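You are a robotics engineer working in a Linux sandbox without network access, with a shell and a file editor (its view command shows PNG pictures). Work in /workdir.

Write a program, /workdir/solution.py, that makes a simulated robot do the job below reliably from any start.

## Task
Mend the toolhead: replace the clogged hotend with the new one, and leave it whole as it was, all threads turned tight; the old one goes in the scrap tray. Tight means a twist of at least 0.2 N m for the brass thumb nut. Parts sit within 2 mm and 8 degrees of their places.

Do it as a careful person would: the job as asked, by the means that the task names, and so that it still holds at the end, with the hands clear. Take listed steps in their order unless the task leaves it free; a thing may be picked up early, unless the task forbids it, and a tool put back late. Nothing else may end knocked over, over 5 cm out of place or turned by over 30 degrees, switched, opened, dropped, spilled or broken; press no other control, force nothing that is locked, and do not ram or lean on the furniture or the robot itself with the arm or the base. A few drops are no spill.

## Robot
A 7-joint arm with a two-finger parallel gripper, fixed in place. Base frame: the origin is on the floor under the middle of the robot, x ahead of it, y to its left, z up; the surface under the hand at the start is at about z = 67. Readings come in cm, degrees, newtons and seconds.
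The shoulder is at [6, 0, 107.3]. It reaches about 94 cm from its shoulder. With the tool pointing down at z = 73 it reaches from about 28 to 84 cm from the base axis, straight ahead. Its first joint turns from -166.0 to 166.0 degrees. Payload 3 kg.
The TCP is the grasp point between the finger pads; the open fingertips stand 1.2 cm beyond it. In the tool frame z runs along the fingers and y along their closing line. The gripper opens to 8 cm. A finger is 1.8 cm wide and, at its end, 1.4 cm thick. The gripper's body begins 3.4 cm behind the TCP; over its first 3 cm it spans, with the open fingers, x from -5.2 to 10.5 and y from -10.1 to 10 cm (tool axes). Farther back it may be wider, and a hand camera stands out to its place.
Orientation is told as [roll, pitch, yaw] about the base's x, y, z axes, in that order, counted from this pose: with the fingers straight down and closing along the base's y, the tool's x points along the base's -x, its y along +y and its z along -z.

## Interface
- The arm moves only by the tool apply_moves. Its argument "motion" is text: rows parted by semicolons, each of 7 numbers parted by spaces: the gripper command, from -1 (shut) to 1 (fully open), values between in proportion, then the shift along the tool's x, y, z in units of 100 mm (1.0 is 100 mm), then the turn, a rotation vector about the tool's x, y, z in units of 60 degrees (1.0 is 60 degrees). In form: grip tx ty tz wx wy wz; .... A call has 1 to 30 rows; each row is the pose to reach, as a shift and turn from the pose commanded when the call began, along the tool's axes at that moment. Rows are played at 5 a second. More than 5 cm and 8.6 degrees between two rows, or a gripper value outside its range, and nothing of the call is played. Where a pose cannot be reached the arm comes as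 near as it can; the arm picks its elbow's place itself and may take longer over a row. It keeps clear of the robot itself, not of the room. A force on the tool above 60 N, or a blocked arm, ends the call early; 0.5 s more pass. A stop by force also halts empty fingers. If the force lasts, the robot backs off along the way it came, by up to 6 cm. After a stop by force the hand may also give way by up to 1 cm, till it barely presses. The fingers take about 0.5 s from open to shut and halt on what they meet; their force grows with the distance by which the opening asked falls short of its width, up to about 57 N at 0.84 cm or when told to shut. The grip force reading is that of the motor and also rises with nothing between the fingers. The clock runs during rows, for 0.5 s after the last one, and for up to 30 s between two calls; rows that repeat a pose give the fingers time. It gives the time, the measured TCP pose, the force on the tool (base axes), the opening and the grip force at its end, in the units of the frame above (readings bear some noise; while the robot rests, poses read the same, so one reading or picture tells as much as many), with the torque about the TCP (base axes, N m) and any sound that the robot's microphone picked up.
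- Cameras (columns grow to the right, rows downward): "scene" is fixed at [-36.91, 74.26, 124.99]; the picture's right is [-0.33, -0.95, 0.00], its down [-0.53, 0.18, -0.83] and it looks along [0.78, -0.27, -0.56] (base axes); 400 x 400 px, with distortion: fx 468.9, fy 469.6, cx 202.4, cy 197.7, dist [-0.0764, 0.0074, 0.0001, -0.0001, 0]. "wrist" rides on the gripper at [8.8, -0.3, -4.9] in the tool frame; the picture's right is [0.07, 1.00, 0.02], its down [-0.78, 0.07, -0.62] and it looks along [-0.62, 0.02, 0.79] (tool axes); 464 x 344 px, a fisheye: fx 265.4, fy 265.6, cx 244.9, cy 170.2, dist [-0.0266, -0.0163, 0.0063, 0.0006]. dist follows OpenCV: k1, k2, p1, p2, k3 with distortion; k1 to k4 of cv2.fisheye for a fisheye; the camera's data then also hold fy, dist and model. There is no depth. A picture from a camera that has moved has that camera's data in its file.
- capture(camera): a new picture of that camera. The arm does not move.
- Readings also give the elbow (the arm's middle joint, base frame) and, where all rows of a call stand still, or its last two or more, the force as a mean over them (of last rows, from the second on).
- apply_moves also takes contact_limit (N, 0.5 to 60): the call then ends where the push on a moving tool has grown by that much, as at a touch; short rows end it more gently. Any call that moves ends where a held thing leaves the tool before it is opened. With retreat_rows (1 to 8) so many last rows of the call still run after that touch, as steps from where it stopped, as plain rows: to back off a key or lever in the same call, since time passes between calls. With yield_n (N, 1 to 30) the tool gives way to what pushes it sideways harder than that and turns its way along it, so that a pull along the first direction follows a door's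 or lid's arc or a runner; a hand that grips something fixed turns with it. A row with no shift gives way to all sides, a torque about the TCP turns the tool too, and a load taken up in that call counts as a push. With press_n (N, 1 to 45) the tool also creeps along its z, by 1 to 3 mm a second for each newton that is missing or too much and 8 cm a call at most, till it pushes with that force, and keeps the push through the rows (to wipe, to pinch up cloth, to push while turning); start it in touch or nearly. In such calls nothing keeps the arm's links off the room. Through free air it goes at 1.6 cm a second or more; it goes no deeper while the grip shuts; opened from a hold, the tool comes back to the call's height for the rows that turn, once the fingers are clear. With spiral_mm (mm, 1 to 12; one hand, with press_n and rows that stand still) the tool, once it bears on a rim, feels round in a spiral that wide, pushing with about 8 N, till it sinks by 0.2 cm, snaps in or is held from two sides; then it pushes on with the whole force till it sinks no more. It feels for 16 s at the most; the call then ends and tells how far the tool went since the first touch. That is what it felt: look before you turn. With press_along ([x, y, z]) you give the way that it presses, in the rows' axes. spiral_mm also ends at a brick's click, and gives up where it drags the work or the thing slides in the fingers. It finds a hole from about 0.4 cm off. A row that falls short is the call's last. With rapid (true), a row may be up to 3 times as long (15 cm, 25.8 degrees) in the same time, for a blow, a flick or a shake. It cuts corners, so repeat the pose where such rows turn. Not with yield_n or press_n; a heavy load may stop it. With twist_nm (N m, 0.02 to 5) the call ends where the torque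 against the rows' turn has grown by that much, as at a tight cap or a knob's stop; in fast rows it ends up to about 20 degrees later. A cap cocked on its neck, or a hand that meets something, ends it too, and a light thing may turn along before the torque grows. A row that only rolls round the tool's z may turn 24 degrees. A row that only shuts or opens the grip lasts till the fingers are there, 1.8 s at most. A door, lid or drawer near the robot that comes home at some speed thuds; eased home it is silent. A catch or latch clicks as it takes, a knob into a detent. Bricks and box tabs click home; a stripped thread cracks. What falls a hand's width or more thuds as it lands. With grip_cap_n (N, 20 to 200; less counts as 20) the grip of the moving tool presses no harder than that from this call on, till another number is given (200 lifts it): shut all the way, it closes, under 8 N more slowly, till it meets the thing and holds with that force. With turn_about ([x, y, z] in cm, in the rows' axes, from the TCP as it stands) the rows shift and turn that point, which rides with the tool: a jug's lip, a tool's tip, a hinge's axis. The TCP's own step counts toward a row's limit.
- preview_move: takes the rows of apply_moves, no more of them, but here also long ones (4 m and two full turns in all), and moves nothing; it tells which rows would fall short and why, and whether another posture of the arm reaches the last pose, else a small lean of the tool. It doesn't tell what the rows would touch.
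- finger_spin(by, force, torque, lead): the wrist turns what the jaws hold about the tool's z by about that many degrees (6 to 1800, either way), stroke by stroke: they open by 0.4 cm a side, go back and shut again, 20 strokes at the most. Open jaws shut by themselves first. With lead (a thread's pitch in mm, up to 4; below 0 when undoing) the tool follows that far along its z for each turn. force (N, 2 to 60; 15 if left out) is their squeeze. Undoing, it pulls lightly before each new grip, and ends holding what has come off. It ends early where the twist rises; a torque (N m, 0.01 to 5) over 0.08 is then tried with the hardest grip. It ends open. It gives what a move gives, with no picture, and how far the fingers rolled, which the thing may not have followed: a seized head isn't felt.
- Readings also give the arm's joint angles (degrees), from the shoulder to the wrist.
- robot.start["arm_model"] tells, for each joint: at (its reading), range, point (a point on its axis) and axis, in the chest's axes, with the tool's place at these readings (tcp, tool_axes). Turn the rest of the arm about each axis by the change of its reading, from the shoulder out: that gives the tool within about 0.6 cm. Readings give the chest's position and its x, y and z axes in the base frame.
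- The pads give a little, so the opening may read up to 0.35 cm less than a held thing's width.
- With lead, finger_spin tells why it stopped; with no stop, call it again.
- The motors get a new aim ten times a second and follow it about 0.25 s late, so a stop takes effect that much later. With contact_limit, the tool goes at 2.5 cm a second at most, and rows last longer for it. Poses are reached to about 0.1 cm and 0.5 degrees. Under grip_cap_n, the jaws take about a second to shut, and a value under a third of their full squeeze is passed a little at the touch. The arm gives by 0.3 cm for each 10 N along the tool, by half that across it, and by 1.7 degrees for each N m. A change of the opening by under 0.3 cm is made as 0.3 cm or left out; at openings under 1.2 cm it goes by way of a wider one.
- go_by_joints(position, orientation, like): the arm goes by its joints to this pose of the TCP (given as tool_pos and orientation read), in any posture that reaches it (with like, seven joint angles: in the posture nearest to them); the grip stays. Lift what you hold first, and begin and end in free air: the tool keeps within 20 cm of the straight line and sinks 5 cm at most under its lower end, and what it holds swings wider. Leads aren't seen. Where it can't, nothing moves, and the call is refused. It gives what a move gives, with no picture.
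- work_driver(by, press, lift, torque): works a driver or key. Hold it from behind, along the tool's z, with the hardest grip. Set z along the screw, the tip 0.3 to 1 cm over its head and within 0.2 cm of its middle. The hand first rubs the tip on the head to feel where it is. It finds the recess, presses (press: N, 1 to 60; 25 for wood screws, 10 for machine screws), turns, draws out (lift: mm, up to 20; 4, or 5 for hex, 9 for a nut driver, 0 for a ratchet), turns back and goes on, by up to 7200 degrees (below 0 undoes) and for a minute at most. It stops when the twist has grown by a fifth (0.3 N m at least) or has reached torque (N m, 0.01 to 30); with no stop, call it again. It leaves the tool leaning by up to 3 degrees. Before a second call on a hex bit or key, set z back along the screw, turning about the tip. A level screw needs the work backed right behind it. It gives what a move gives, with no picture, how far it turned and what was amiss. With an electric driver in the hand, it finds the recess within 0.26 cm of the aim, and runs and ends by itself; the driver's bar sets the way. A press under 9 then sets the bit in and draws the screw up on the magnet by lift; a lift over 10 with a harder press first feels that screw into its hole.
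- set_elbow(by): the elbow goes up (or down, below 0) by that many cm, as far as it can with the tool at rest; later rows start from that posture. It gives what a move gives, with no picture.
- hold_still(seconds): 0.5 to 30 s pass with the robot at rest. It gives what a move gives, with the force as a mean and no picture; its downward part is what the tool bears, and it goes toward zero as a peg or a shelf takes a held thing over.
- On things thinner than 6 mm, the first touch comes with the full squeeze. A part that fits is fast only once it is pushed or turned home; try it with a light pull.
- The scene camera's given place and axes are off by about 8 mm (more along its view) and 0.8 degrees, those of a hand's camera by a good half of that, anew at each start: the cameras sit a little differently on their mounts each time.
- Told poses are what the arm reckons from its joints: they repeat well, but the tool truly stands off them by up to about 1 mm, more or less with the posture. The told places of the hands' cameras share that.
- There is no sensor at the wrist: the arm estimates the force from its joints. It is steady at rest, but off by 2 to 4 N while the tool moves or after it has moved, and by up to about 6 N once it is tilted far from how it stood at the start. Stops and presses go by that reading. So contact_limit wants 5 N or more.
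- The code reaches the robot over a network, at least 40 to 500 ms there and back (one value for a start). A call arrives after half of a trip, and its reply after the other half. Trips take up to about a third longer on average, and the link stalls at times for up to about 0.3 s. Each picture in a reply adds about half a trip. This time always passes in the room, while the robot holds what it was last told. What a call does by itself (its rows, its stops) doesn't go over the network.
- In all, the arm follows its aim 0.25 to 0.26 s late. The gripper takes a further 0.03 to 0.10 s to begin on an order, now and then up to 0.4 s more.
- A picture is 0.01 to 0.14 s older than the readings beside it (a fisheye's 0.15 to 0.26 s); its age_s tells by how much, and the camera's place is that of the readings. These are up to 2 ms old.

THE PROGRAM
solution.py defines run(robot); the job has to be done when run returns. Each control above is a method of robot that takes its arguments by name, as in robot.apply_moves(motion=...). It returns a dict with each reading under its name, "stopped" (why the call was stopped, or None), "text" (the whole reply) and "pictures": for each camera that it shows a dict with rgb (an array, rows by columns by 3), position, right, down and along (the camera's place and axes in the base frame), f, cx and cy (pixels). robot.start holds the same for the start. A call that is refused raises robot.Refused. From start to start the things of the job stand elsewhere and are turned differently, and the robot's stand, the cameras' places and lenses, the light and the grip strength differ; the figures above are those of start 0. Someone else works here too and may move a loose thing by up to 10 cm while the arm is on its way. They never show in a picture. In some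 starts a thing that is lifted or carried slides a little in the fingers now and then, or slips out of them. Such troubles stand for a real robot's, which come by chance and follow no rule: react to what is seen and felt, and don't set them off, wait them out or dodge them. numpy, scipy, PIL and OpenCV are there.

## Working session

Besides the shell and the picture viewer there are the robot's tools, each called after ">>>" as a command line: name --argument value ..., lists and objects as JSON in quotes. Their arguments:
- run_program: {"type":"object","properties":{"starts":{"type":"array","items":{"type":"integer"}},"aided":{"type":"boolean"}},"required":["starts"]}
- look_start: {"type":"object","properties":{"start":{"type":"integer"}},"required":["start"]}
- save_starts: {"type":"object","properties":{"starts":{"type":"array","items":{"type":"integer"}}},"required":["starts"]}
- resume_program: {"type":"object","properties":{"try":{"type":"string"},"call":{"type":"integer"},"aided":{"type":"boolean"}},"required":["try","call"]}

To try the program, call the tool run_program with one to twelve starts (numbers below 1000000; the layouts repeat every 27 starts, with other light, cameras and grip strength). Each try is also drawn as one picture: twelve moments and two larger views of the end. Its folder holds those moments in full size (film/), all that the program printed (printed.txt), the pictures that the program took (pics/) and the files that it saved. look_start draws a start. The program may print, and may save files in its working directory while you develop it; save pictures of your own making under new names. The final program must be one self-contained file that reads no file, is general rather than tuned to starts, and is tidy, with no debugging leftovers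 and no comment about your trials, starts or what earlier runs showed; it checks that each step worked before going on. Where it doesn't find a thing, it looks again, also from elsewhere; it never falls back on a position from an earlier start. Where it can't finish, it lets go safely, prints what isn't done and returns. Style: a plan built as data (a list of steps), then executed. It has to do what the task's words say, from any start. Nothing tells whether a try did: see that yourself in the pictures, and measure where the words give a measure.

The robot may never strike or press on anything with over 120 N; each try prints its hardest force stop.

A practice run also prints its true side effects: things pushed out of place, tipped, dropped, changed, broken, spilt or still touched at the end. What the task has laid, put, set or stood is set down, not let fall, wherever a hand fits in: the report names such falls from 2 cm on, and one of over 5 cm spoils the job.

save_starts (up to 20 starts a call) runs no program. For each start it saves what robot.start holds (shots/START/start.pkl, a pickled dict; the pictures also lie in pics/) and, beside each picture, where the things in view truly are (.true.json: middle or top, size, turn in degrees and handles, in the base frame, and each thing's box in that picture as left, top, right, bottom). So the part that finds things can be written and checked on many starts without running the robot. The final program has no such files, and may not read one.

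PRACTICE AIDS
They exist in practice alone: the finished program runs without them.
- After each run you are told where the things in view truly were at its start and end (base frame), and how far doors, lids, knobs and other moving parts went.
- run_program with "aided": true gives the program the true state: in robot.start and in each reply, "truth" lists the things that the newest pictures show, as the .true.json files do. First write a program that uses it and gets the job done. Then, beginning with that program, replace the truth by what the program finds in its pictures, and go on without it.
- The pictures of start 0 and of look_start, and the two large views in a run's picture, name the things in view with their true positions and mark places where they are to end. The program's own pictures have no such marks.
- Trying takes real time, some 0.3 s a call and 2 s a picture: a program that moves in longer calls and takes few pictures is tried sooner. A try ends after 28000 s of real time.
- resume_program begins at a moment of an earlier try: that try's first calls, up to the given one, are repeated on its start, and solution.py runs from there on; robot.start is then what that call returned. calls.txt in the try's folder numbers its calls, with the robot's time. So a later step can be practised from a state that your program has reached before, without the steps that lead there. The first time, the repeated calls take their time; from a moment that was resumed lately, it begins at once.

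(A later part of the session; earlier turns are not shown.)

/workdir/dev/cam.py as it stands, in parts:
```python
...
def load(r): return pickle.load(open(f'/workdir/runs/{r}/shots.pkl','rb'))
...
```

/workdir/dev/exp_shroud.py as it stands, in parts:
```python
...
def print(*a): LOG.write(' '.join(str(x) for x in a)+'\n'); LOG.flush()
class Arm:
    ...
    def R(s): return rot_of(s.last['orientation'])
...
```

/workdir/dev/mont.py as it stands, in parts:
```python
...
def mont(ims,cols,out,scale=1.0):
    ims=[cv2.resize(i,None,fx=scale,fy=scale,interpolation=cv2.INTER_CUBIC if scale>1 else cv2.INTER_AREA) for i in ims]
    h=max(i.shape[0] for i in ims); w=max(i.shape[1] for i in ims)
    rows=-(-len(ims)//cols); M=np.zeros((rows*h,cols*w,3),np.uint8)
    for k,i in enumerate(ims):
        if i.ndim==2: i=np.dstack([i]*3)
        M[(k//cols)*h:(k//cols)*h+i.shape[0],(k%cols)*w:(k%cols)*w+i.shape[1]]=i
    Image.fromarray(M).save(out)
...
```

View /tmp/m.png

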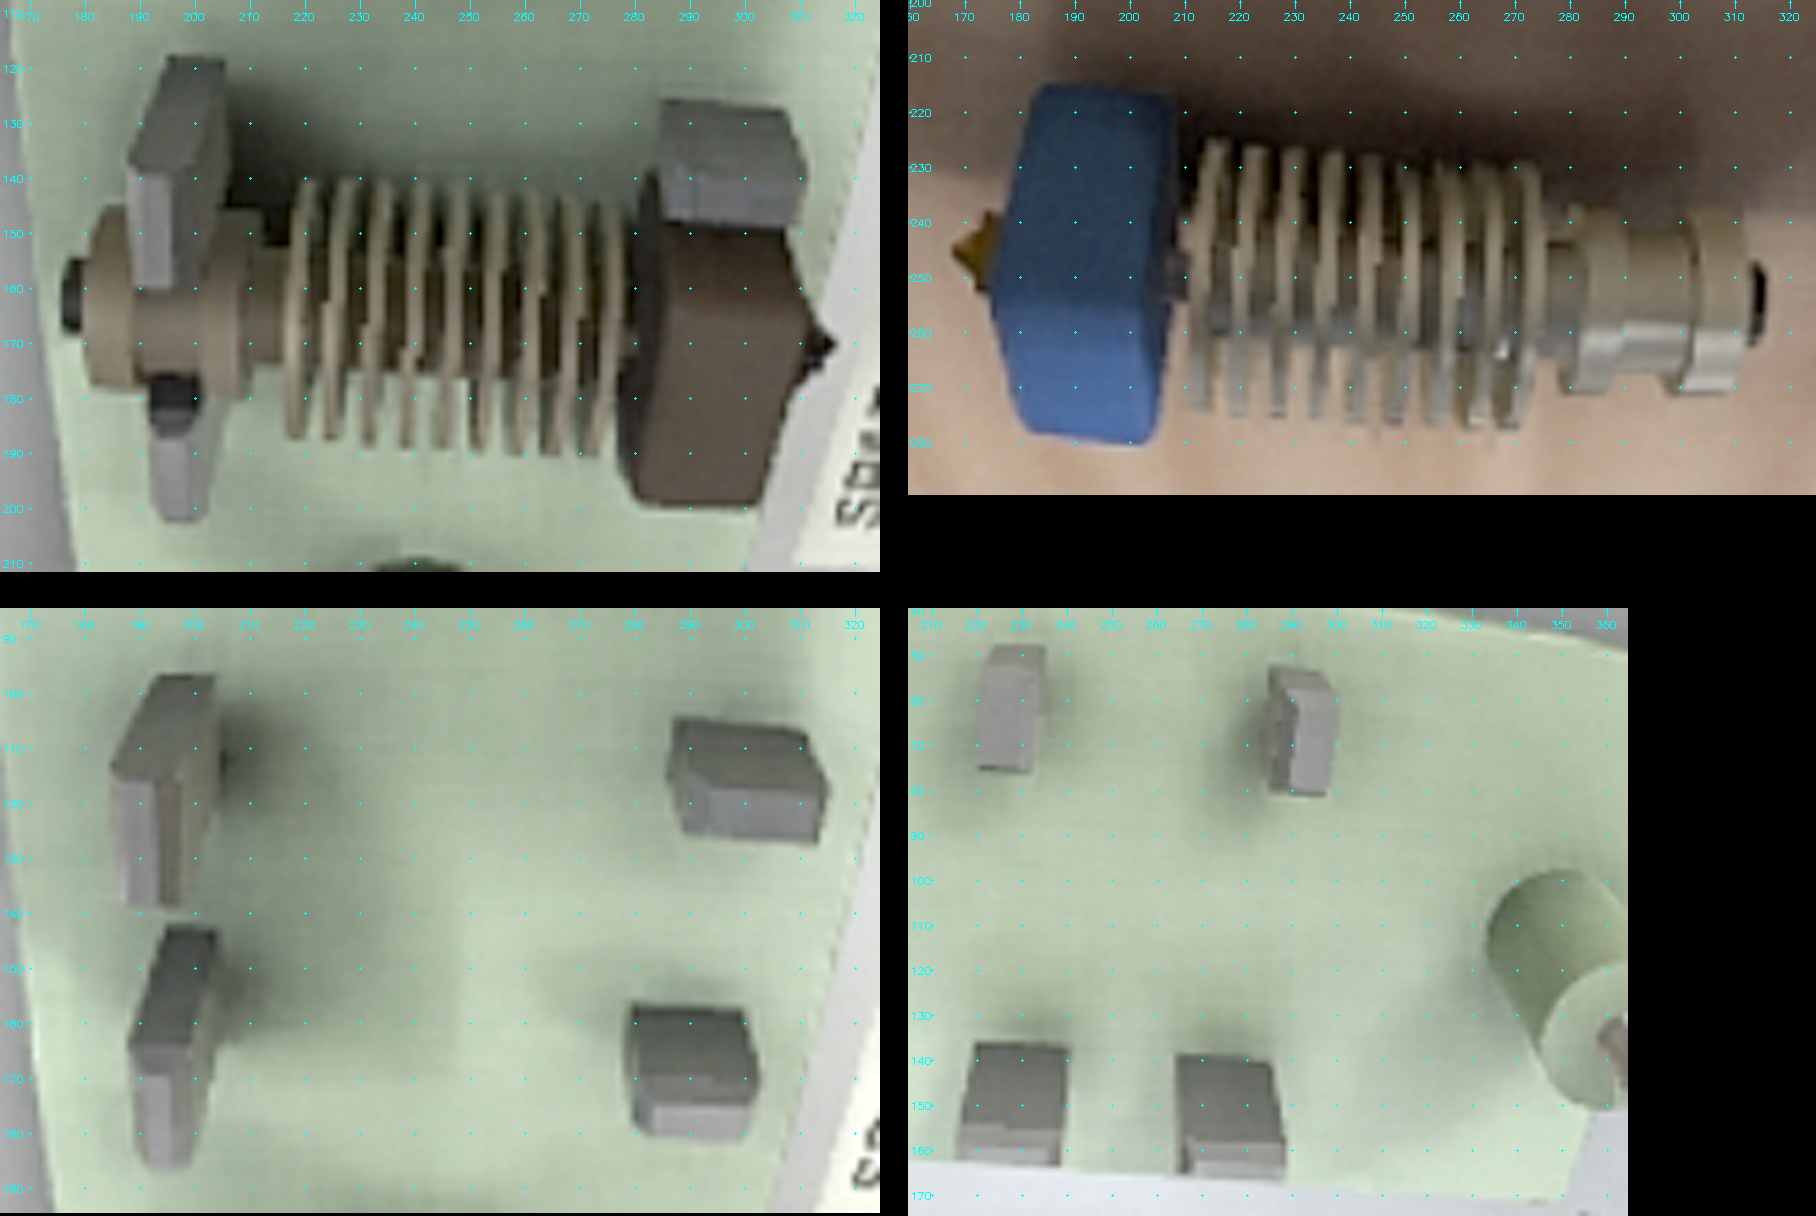

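```bash
cd /workdir && ls && ls runs && cat dev/base.py && cat dev/cam.py && cat dev/mont.py && cat dev/lg.sh
```

```text
dev
pics
runs
shots
solution.py
start0
003_start0
004_start0
005_start0
006_start0
007_start0
008_start0
009_start0
010_start0
011_start0
013_start0
014_start0
015_start0
015_start13
016_start0
016_start13
016_start5
017_start1
017_start10
017_start13
017_start14
017_start16
017_start17
017_start18
017_start3
017_start4
017_start8
import numpy as np, cv2, pickle, json
from scipy.spatial.transform import Rotation as Rot
DOWN = np.diag([-1.0, 1.0, -1.0])
def rot_of(o): return Rot.from_euler('xyz', o, degrees=True).as_matrix() @ DOWN
def down(yaw, tilt=0.0):
    return rot_of([0,0,yaw]) @ Rot.from_euler('y', tilt, degrees=True).as_matrix()
LOG=open('log.txt','w')
def print(*a): LOG.write(' '.join(str(x) for x in a)+'\n'); LOG.flush()
class Arm:
    def __init__(s, robot):
        s.r=robot; s.last=robot.start; s.grip=1.0 if robot.start['grip_width']>7.5 else robot.start['grip_width']/4-1; s.shots=[]
        if robot.start['grasp_force']>5: s.grip-=0.25/4
    @property
    def p(s): return np.array(s.last['tool_pos'],float)
    @property
    def R(s): return rot_of(s.last['orientation'])
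    def log(s,tag):
        l=s.last
        t=[x for x in l['text'].split('\n') if not x.startswith(('chest','elbow','joint','time_s','tool_pos','orientation','wrist_force','torque','grip_width','grasp_force'))]
        print(tag,'t',l['time_s'],l['tool_pos'],l['orientation'],'F',l['wrist_force'],'T',l['torque'],'w',l['grip_width'],l['grasp_force'],'j7',l['joint angles'][6],'|',l['stopped'],'|',' / '.join(t)[:500])
    def move(s,p=None,R=None,width=None,step=4.0,tag='move',hold=0,**kw):
        p0,R0=s.p,s.R
        p=p0 if p is None else np.array(p,float); R=R0 if R is None else R
        if width is not None: s.grip=float(np.clip(width/4-1,-1,1))
        d=R0.T@(p-p0); w=Rot.from_matrix(R0.T@R).as_rotvec(degrees=True)
        n=int(max(1,np.ceil(np.linalg.norm(d)/step),np.ceil(np.linalg.norm(w)/8)))
        rows=[]
        for i in list(range(1,min(n,30)+1))+[n]*hold:
            rows.append(' '.join(f'{v:.5f}' for v in [s.grip,*(d*i/n/10),*(w*i/n/60)]))
        s.last=s.r.apply_moves(motion=';'.join(rows[:30]),**kw)
        s.log(tag)
        if n>30 and not s.last['stopped']: s.move(p,R,step=step,tag=tag,**kw)
        return s.last
    def call(s,name,**kw):
        s.last=getattr(s.r,name)(**kw); s.log(name+str(kw)); return s.last
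    def shot(s,tag,cam='wrist'):
        r=s.r.capture(camera=cam)
        pic=dict(r['pictures'][cam]); pic['tag']=tag; pic['truth']=r.get('truth'); pic['p']=s.p; pic['R']=s.R; pic['w']=s.last['grip_width']
        s.shots.append(pic); s.truth=r.get('truth'); s.cap=r
        return pic
    def save(s): pickle.dump(s.shots,open('shots.pkl','wb'))
def things(tr,name): return [t for t in tr if t['name']==name and 'centre' in t]

def turn_to(a,p,y0,y1,**kw):
    n=int(np.ceil(abs(y1-y0)/120)) or 1
    for i in range(1,n+1): a.move(p,down(y0+(y1-y0)*i/n),**kw)
def rows(a,rs,tag,**kw):
    a.last=a.r.apply_moves(motion=';'.join(f'{w/4-1:.4f} 0 0 {z/10:.5f} 0 0 {t/60:.5f}' for w,z,t in rs),**kw); a.grip=rs[-1][0]/4-1; a.log(tag)
import numpy as np, cv2, pickle
from scipy.spatial.transform import Rotation as Rot
def load(r): return pickle.load(open(f'/workdir/runs/{r}/shots.pkl','rb'))
def zoom(pic,box,sc,out='/tmp/m.png',step=10):
    x0,y0,x1,y1=box
    im=cv2.resize(pic['rgb'][y0:y1,x0:x1],None,fx=sc,fy=sc,interpolation=cv2.INTER_CUBIC)
    im=(255*(im/255.)**0.7).astype(np.uint8)
    for x in range(-(-x0//step)*step,x1,step):
        X=int((x-x0+.5)*sc); cv2.line(im,(X,0),(X,8),(0,255,255),1); cv2.putText(im,str(x),(X-12,20),0,0.35,(0,255,255))
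        for y in range(-(-y0//step)*step,y1,step): cv2.circle(im,(X,int((y-y0+.5)*sc)),1,(0,255,255),-1)
    for y in range(-(-y0//step)*step,y1,step):
        Y=int((y-y0+.5)*sc); cv2.putText(im,str(y),(2,Y+4),0,0.35,(0,255,255))
    if out: cv2.imwrite(out,im[...,::-1])
    return im
import sys,pickle,numpy as np,cv2
from PIL import Image
def mont(ims,cols,out,scale=1.0):
    ims=[cv2.resize(i,None,fx=scale,fy=scale,interpolation=cv2.INTER_CUBIC if scale>1 else cv2.INTER_AREA) for i in ims]
    h=max(i.shape[0] for i in ims); w=max(i.shape[1] for i in ims)
    rows=-(-len(ims)//cols); M=np.zeros((rows*h,cols*w,3),np.uint8)
    for k,i in enumerate(ims):
        if i.ndim==2: i=np.dstack([i]*3)
        M[(k//cols)*h:(k//cols)*h+i.shape[0],(k%cols)*w:(k%cols)*w+i.shape[1]]=i
    Image.fromarray(M).save(out)
if __name__=='__main__':
    S=pickle.load(open(sys.argv[1]+'/shots.pkl','rb'))
    idx=eval(sys.argv[2]); sc=float(sys.argv[3]); cols=int(sys.argv[4])
    crop=eval(sys.argv[5]) if len(sys.argv)>5 else (0,0,999,999)
    mont([S[i]['rgb'][crop[1]:crop[3],crop[0]:crop[2]] for i in idx],cols,'/tmp/m.png',sc)
    print([(i,S[i]['tag']) for i in idx])
grep -v "None |  *$" /workdir/runs/$1*/log.txt | sed 's/j7 [-0-9.]*//; s/the force on the tool changed.*/TOUCH/; s/| None | //' | cut -c1-${2:-170}
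```

```bash
cd /workdir && cat solution.py
```

```text
import numpy as np, cv2, pickle, json
from scipy.spatial.transform import Rotation as Rot
DOWN = np.diag([-1.0, 1.0, -1.0])
def rot_of(o): return Rot.from_euler('xyz', o, degrees=True).as_matrix() @ DOWN
def down(yaw, tilt=0.0):
    return rot_of([0,0,yaw]) @ Rot.from_euler('y', tilt, degrees=True).as_matrix()
LOG=open('log.txt','w')
def print(*a): LOG.write(' '.join(str(x) for x in a)+'\n'); LOG.flush()
class Arm:
    def __init__(s, robot):
        s.r=robot; s.last=robot.start; s.grip=1.0 if robot.start['grip_width']>7.5 else robot.start['grip_width']/4-1; s.shots=[]
        if robot.start['grasp_force']>5: s.grip-=0.25/4
    @property
    def p(s): return np.array(s.last['tool_pos'],float)
    @property
    def R(s): return rot_of(s.last['orientation'])
    def log(s,tag):
        l=s.last
        t=[x for x in l['text'].split('\n') if not x.startswith(('chest','elbow','joint','time_s','tool_pos','orientation','wrist_force','torque','grip_width','grasp_force'))]
        print(tag,'t',l['time_s'],l['tool_pos'],l['orientation'],'F',l['wrist_force'],'T',l['torque'],'w',l['grip_width'],l['grasp_force'],'j7',l['joint angles'][6],'|',l['stopped'],'|',' / '.join(t)[:500])
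    def move(s,p=None,R=None,width=None,step=4.0,tag='move',hold=0,**kw):
        p0,R0=s.p,s.R
        p=p0 if p is None else np.array(p,float); R=R0 if R is None else R
        if width is not None: s.grip=float(np.clip(width/4-1,-1,1))
        d=R0.T@(p-p0); w=Rot.from_matrix(R0.T@R).as_rotvec(degrees=True)
        n=int(max(1,np.ceil(np.linalg.norm(d)/step),np.ceil(np.linalg.norm(w)/8)))
        rows=[]
        for i in list(range(1,min(n,30)+1))+[n]*hold:
            rows.append(' '.join(f'{v:.5f}' for v in [s.grip,*(d*i/n/10),*(w*i/n/60)]))
        s.last=s.r.apply_moves(motion=';'.join(rows[:30]),**kw)
        s.log(tag)
        if n>30 and not s.last['stopped']: s.move(p,R,step=step,tag=tag,**kw)
        return s.last
    def call(s,name,**kw):
        s.last=getattr(s.r,name)(**kw); s.log(name+str(kw)); return s.last
    def shot(s,tag,cam='wrist'):
        r=s.r.capture(camera=cam)
        pic=dict(r['pictures'][cam]); pic['tag']=tag; pic['truth']=r.get('truth'); pic['p']=s.p; pic['R']=s.R; pic['w']=s.last['grip_width']
        s.shots.append(pic); s.truth=r.get('truth'); s.cap=r
        return pic
    def save(s): pickle.dump(s.shots,open('shots.pkl','wb'))
def things(tr,name): return [t for t in tr if t['name']==name and 'centre' in t]

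def turn_to(a,p,y0,y1,**kw):
    n=int(np.ceil(abs(y1-y0)/120)) or 1
    for i in range(1,n+1): a.move(p,down(y0+(y1-y0)*i/n),**kw)
def rows(a,rs,tag,**kw):
    a.last=a.r.apply_moves(motion=';'.join(f'{w/4-1:.4f} 0 0 {z/10:.5f} 0 0 {t/60:.5f}' for w,z,t in rs),**kw); a.grip=rs[-1][0]/4-1; a.log(tag)
def run(robot):
    a=Arm(robot)
    tr=robot.start['truth']
    sh=things(tr,'fan shroud')[0]; c=np.array(sh['centre']); yaw=sh['yaw']+90
    U=lambda y: np.array([np.cos(np.radians(y)),np.sin(np.radians(y)),0]); ez=np.array([0,0,1.])
    Z=lambda q,z: np.array([q[0],q[1],z])
    az=np.degrees(np.arctan2(c[1],c[0])); zs=a.p[2]+4
    try:
        for d in (25,-5,-30):
            a.move(Z(U(az+d)*48,zs),down(az+d),hold=1); a.shot('scan')
        a.move(c+ez*24+U(yaw)*2,down(yaw),hold=1); a.shot('over')
        a.move(c+ez*14+U(yaw)*0,down(yaw),hold=1); a.shot('cal')
        a.move(c+ez*5+U(yaw)*2,down(yaw),hold=1); a.shot('cal')
        for d in(-70,70):
            a.move(c+ez*6+U(yaw+d)*1,down(yaw+d),hold=1); a.shot('cal')
        a.move(c+ez*7,down(yaw,20),hold=1); a.shot('tilt')
        a.move(c+ez*8,down(yaw,-15),hold=1); a.shot('tilt')
        t=np.array([x for x in tr if x['name']=='scrap tray' and 'top' in x][0]['top'])
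        a.move(Z(t,c[2]+9),down(yaw),hold=1); a.shot('tray')
        h=things(tr,'new hotend')[0]; hc=np.array(h['centre'])
        a.move(Z(hc,c[2]+5)+U(yaw)*1,down(yaw),hold=1); a.shot('new')
        a.move(Z(hc,c[2]+5)+U(yaw+70)*2,down(yaw+70),hold=1); a.shot('new')
    finally: a.save()
    nut=things(tr,'brass thumb nut')[0]; deep=0.5
    n=np.array(nut['centre']); D=nut['size'][0]; z0=sh['foot_top_z'][1]+1.37-deep
    def ny(): return [t['yaw'] for t in things(a.last['truth'],'brass thumb nut') if np.hypot(*(np.array(t['centre'])-n)[:2])<3]
    a.move(Z(n,z0+4),down(yaw+120),width=D+1.2); a.shot('nut'); a.save(); a.move(Z(n,z0+2)); a.move(Z(n,z0),contact_limit=8); a.move(Z(n,z0),down(yaw+120))
    y0=ny(); v=[]
    for k in range(12):
        rows(a,[(0,0,0),(0,0,2.5),(0,0,5)],'step'); v.append(a.last['torque'][2])
        if 'heard' in a.last['text']: print('## heard',a.last.get('heard'),k)
    print('##',D,a.last['grasp_force'],y0,ny(),v)
    a.move(width=D+1); a.move(Z(n,z0+4))
```

```bash
cd /workdir && python dev/mont.py runs/017_start1 "range(14)" 0.9 4
```

```text
[(0, 'scan'), (1, 'scan'), (2, 'scan'), (3, 'over'), (4, 'cal'), (5, 'cal'), (6, 'cal'), (7, 'cal'), (8, 'tilt'), (9, 'tilt'), (10, 'tray'), (11, 'new'), (12, 'new'), (13, 'nut')]
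```

View /tmp/m.png

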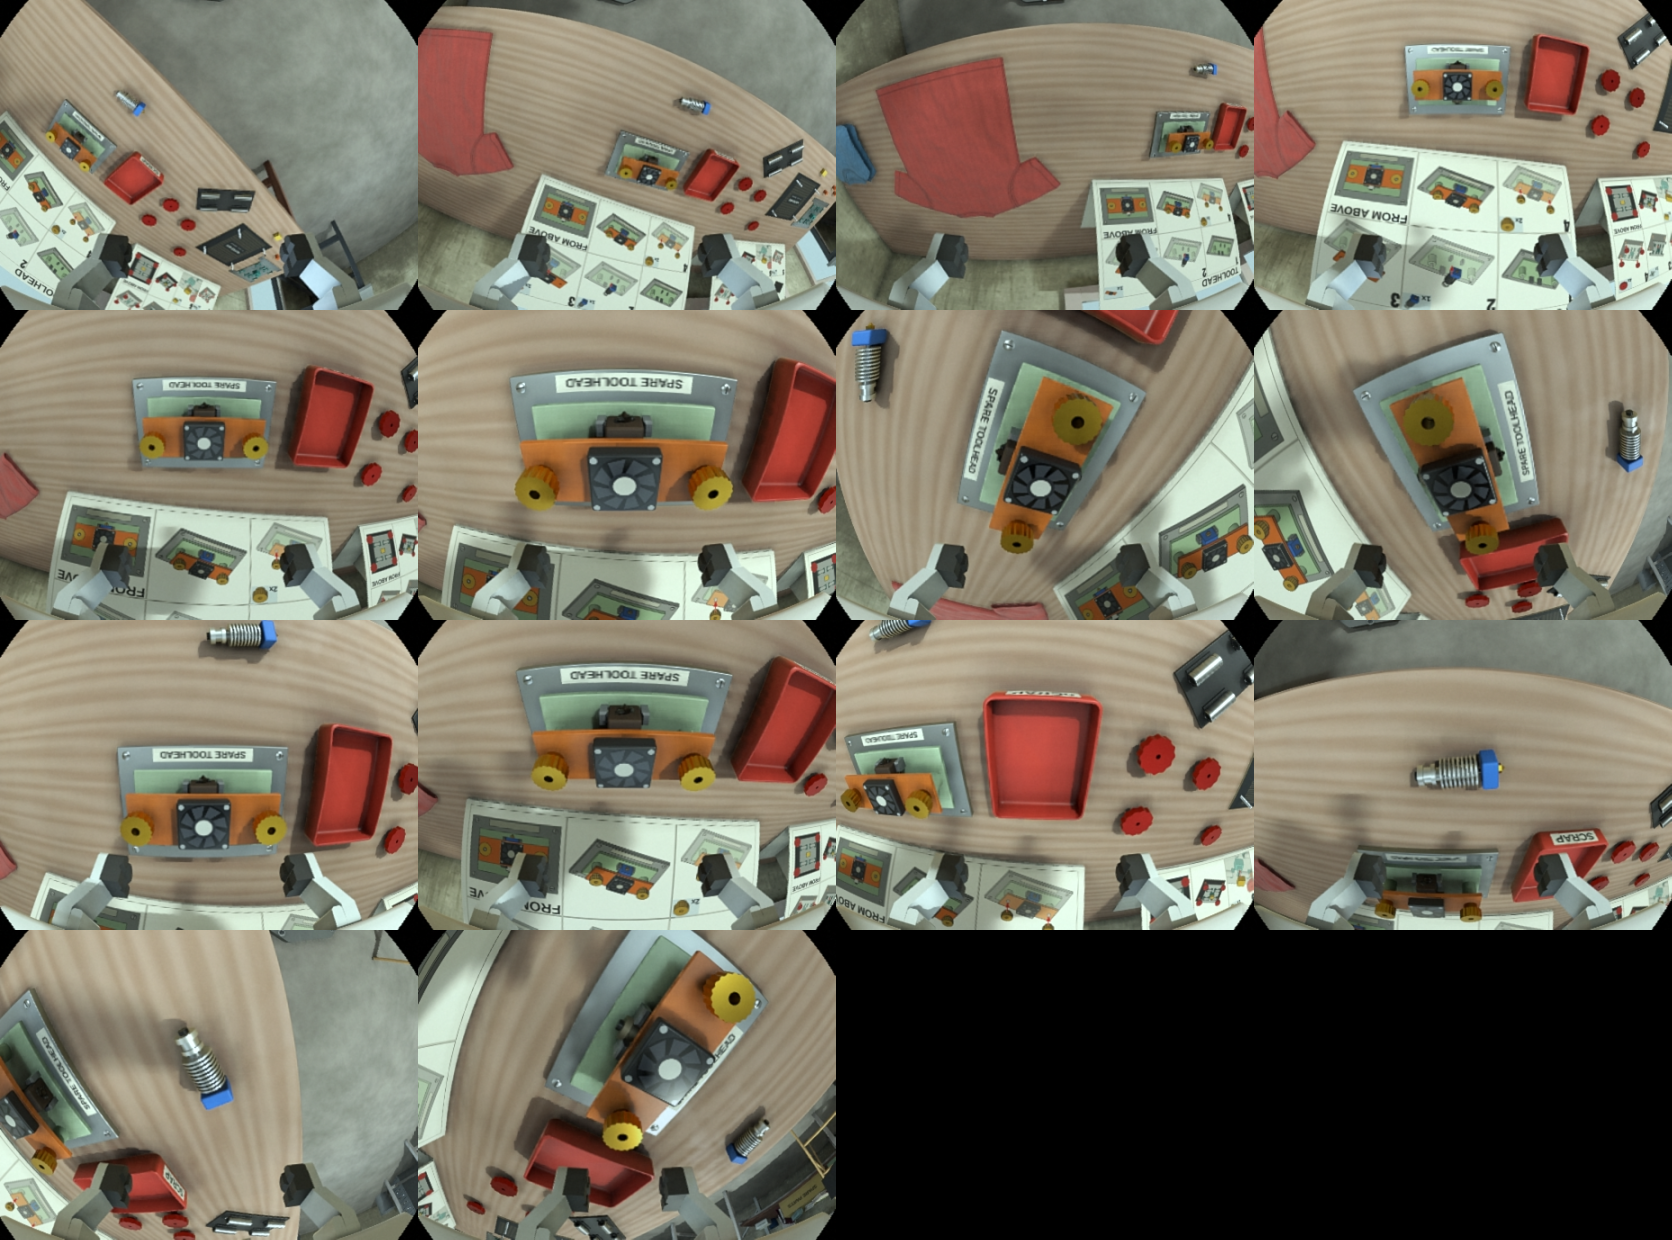

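```bash
cd /workdir && python - <<'E'
import sys; sys.path.insert(0,'dev')
from cam import *; from mont import mont
a=load('010_start0'); b=load('011_start0'); c=load('013_start0'); d=load('007_start0')
print([x['tag'] for x in c],[x['tag'] for x in d])
ims=[a[i]['rgb'] for i in (0,1,3,4,5,7)]+[b[i]['rgb'] for i in (0,4,5,6,7)]+[d[0]['rgb']]
mont(ims,3,'/tmp/m.png',1.15)
E
```

```text
['held', 'over', 'in', 'pushed', 'left', 'over', 'on', 'left', 'over', 'on'] ['held', 'down', 'left', 'holes', 'gripped', 'lifted', 'sdown', 'open top', 'open', 'side']
```

View /tmp/m.png

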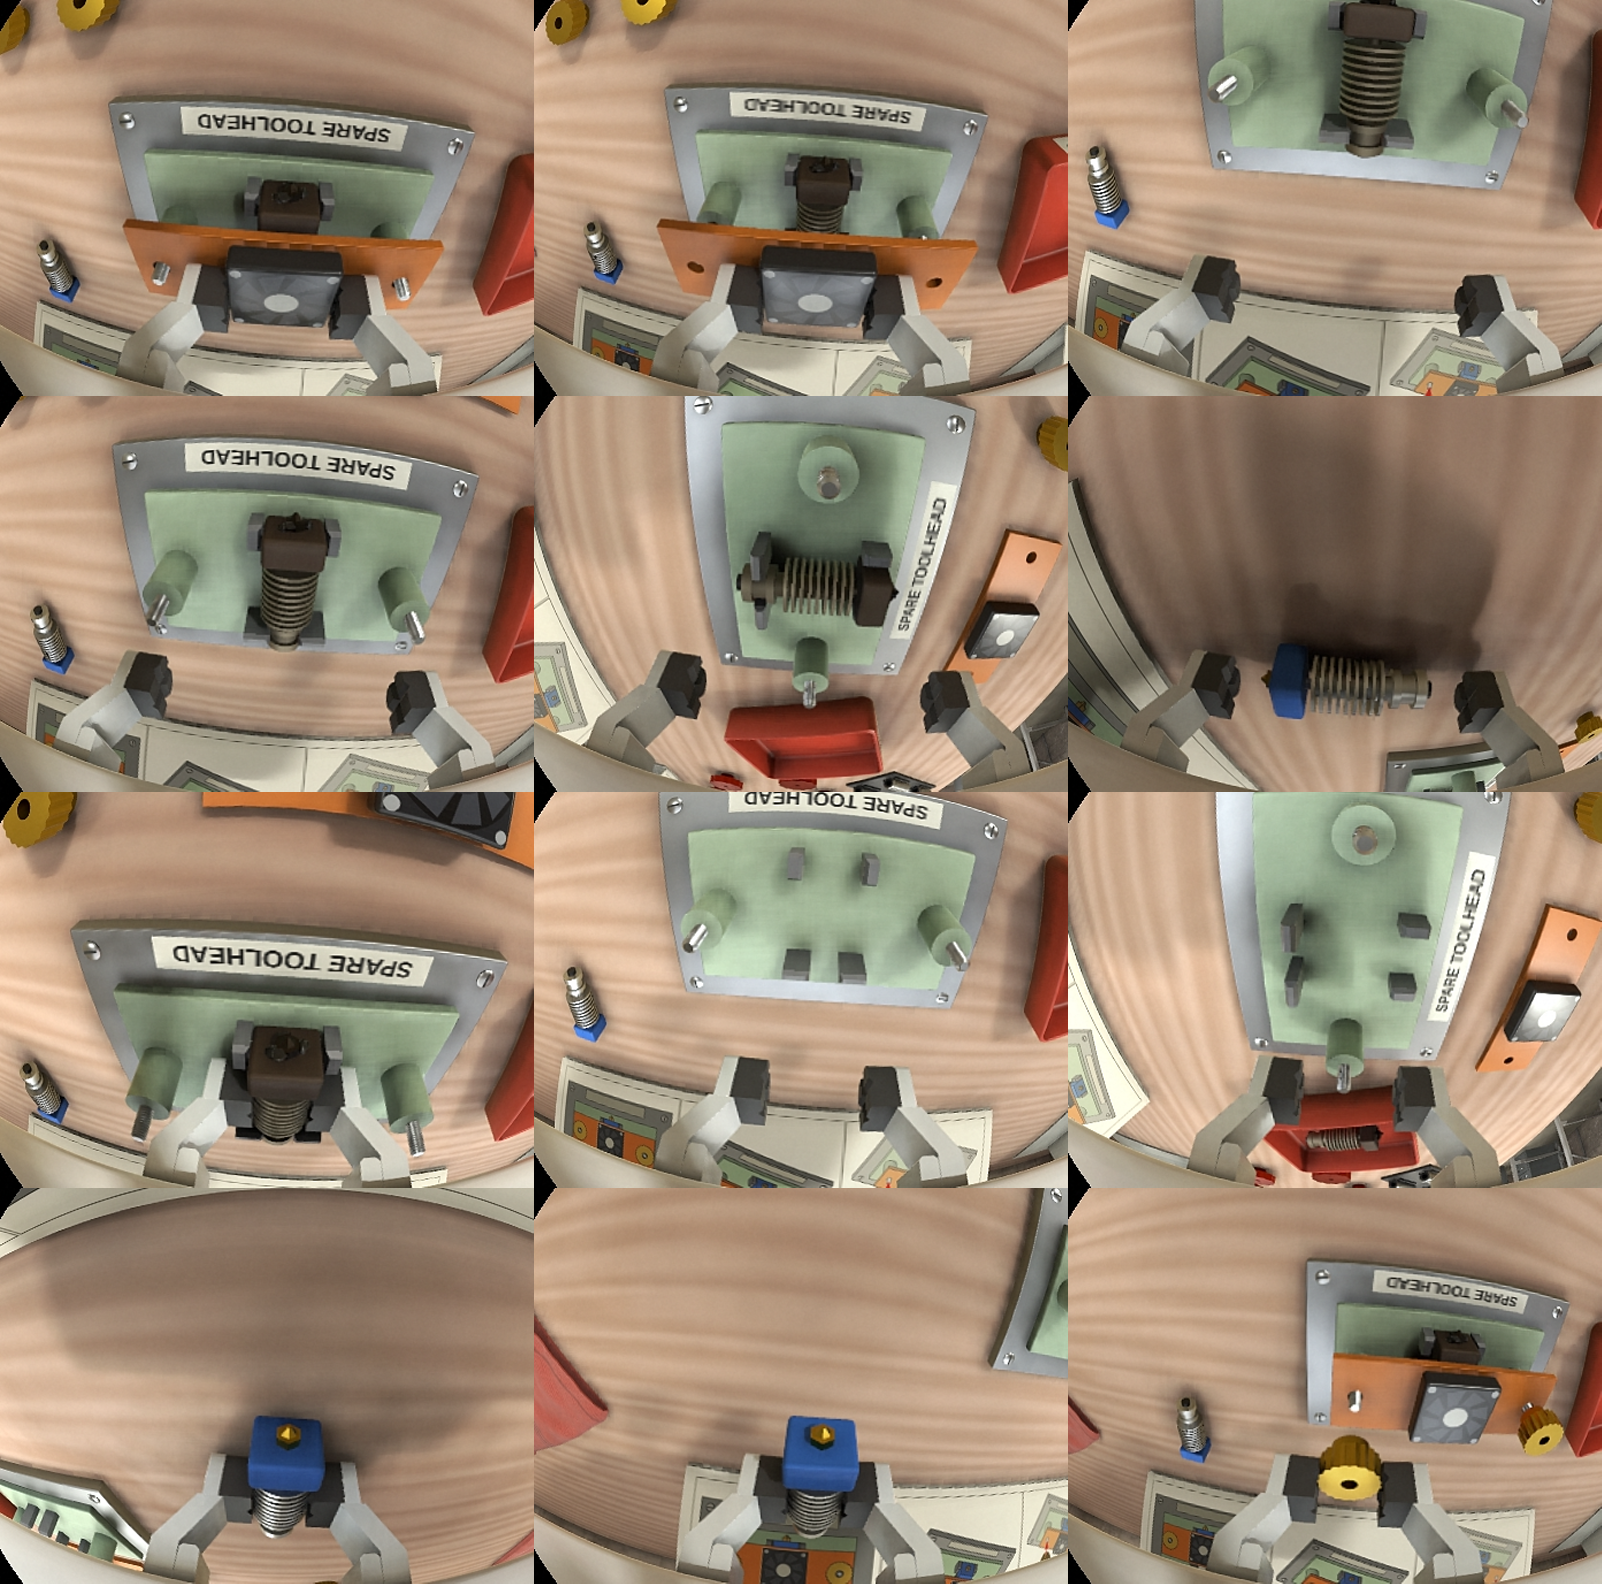

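```bash
cd /workdir && python - <<'E'
import json,glob,numpy as np
for n in range(27):
    f=glob.glob(f'shots/{n}/**/*scene*.true.json',recursive=True)[0]
    T=json.load(open(f)); T=T if isinstance(T,list) else T.get('things',T)
    g=lambda nm:[t for t in T if t['name']==nm and 'centre' in t]
    sh=g('fan shroud')[0]; o=g('clogged hotend'); nw=g('new hotend'); nu=g('brass thumb nut'); tr=g('scrap tray')
    y=np.radians(sh['yaw']+90); R=np.array([[np.cos(y),np.sin(y)],[-np.sin(y),np.cos(y)]])
    loc=lambda t:np.round(R@(np.array(t['centre'])-sh['centre'])[:2],1)
    print(n,sh['size'],sh['yaw'],o and (o[0]['size'],o[0]['yaw']),nu and nu[0]['size'],[round(t['foot_top_z'][0]-sh['foot_top_z'][0],1) for t in nu],'new',nw and (loc(nw[0]),round(nw[0]['yaw']-sh['yaw']),round(sh['foot_top_z'][0]-nw[0]['foot_top_z'][0],1)),'tray',tr and (loc(tr[0]),tr[0]['size'],round(tr[0]['yaw']-sh['yaw'])))
E
```

```text
0 [10.8, 3.8, 1.4] -51.0 ([2.0, 5.8, 2.0], -51.0) [2.2, 2.2, 1.7] [0.4, 0.5] new (array([  6.7, -15.5]), 172, 3.3) tray (array([-0.6, 15.7]), [9.3, 10.3, 2.7], 18)
1 [12.1, 4.3, 1.6] -47.0 ([2.2, 6.5, 2.2], -47.0) [2.4, 2.4, 1.9] [0.5, 0.5] new (array([-15.8,   3.4]), -83, 3.7) tray []
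2 [11.8, 4.2, 1.5] -43.0 ([2.1, 6.4, 2.1], -43.0) [2.4, 2.4, 1.8] [0.5, 0.5] new (array([  2.6, -12.2]), -46, 3.5) tray []
3 [13.1, 4.7, 1.7] -42.0 ([2.4, 7.1, 2.4], -42.0) [2.6, 2.6, 2.0] [0.6, 0.7] new (array([-17.6,   1.1]), -30, 4.0) tray []
4 [11.9, 4.2, 1.5] -41.0 ([2.1, 6.4, 2.1], -41.0) [2.4, 2.4, 1.8] [0.5, 0.6] new (array([7.6, 0.4]), 116, 3.6) tray []
5 [10.9, 3.9, 1.4] -44.0 ([2.0, 5.9, 2.0], -44.0) [2.2, 2.2, 1.7] [0.5, 0.6] new (array([  4.3, -12.5]), 119, 3.3) tray []
6 [11.2, 4.0, 1.4] -50.0 ([2.0, 6.0, 2.0], -50.0) [2.3, 2.3, 1.7] [0.6, 0.5] new (array([ 10.5, -24.1]), 53, 3.3) tray (array([-1.4, 16.8]), [9.2, 10.9, 2.4], 18)
7 [11.2, 4.0, 1.4] -42.0 ([2.0, 6.0, 2.0], -42.0) [2.3, 2.3, 1.7] [0.5, 0.5] new (array([-12.7,  -7.9]), -31, 3.4) tray (array([-0. , 14.4]), [8.5, 10.8, 2.6], 17)
8 [11.0, 3.9, 1.4] -1.0 ([2.0, 5.9, 2.0], -1.0) [2.2, 2.2, 1.7] [0.4, 0.4] new (array([ -5.6, -17.4]), 55, 3.4) tray (array([ 1.8, 14.5]), [9.4, 11.6, 2.5], 6)
9 [13.0, 4.6, 1.7] -41.0 ([2.4, 7.0, 2.4], -41.0) [2.6, 2.6, 2.0] [0.5, 0.5] new (array([  9.5, -22.1]), 180, 3.9) tray (array([ 3.5, 18.5]), [9.3, 13.5, 2.9], 8)
10 [13.1, 4.6, 1.7] -138.0 ([2.4, 7.1, 2.4], -138.0) [2.6, 2.6, 2.0] [0.5, 0.6] new (array([  5.7, -16.4]), 187, 4.0) tray []
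11 [11.1, 3.9, 1.4] -50.0 ([2.0, 6.0, 2.0], -50.0) [2.2, 2.2, 1.7] [0.5, 0.4] new (array([ 9.8, -7. ]), 147, 3.4) tray (array([ 2.7, 13.8]), [9.4, 11.0, 2.7], -1)
12 [12.9, 4.6, 1.7] -89.0 ([2.3, 6.9, 2.3], -89.0) [2.6, 2.6, 2.0] [0.5, 0.6] new (array([-13.9,   7.6]), 125, 3.9) tray []
13 [13.3, 4.7, 1.7] -48.0 ([2.4, 7.2, 2.4], -48.0) [2.7, 2.7, 2.0] [0.5, 0.5] new (array([  1.9, -13.6]), 114, 4.1) tray (array([ 2.2, 14.4]), [9.4, 13.4, 2.7], -3)
14 [12.9, 4.6, 1.7] -84.0 ([2.3, 7.0, 2.3], -84.0) [2.6, 2.6, 2.0] [0.7, 0.7] new (array([-14.2,  11.5]), -85, 3.9) tray (array([ 0.9, 16. ]), [8.9, 11.0, 2.9], -13)
15 [11.1, 3.9, 1.4] -43.0 ([2.0, 6.0, 2.0], -43.0) [2.2, 2.2, 1.7] [0.5, 0.5] new (array([ 9.1, -3.5]), 192, 3.3) tray []
16 [10.9, 3.9, 1.4] -50.0 ([2.0, 5.9, 2.0], -50.0) [2.2, 2.2, 1.7] [0.6, 0.6] new (array([-10.4,   9.1]), 75, 3.3) tray []
17 [12.5, 4.4, 1.6] -46.0 ([2.3, 6.8, 2.3], -46.0) [2.5, 2.5, 1.9] [0.5, 0.6] new (array([11. , -0.4]), -1, 3.8) tray []
18 [12.4, 4.4, 1.6] -45.0 ([2.2, 6.7, 2.2], -45.0) [2.5, 2.5, 1.9] [0.7, 0.6] new (array([10.5, -4. ]), -49, 3.7) tray (array([ 1.3, 15.9]), [9.3, 12.4, 2.7], 1)
19 [12.8, 4.5, 1.6] -40.0 ([2.3, 6.9, 2.3], -40.0) [2.6, 2.6, 2.0] [0.5, 0.5] new (array([ -0.7, -15.6]), -121, 3.9) tray []
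20 [12.0, 4.3, 1.6] -47.0 ([2.2, 6.5, 2.2], -47.0) [2.4, 2.4, 1.8] [0.5, 0.5] new (array([ 9.5, -7.8]), -77, 3.6) tray []
21 [12.5, 4.4, 1.6] -46.0 ([2.3, 6.8, 2.3], -46.0) [2.5, 2.5, 1.9] [0.5, 0.6] new (array([ -7.3, -13.2]), 6, 3.7) tray []
22 [13.2, 4.7, 1.7] -46.0 ([2.4, 7.2, 2.4], -46.0) [2.7, 2.7, 2.0] [0.5, 0.6] new (array([ -9.1, -10.8]), 89, 4.0) tray []
23 [11.1, 3.9, 1.4] -48.0 ([2.0, 6.0, 2.0], -48.0) [2.2, 2.2, 1.7] [0.7, 0.6] new (array([ -0.5, -14.8]), 204, 3.3) tray (array([ 0.7, 18.6]), [8.8, 11.2, 2.4], 6)
24 [12.7, 4.5, 1.6] -47.0 ([2.3, 6.8, 2.3], -47.0) [2.6, 2.6, 1.9] [0.5, 0.5] new (array([  7.9, -16. ]), 161, 3.8) tray []
25 [10.8, 3.8, 1.4] -39.0 ([2.0, 5.8, 2.0], -39.0) [2.2, 2.2, 1.7] [0.4, 0.4] new (array([-15.1, -15.3]), -36, 3.3) tray []
26 [13.0, 4.6, 1.7] -50.0 ([2.4, 7.0, 2.4], -50.0) [2.6, 2.6, 2.0] [0.7, 0.6] new (array([  0.6, -18.1]), 84, 3.9) tray []
```

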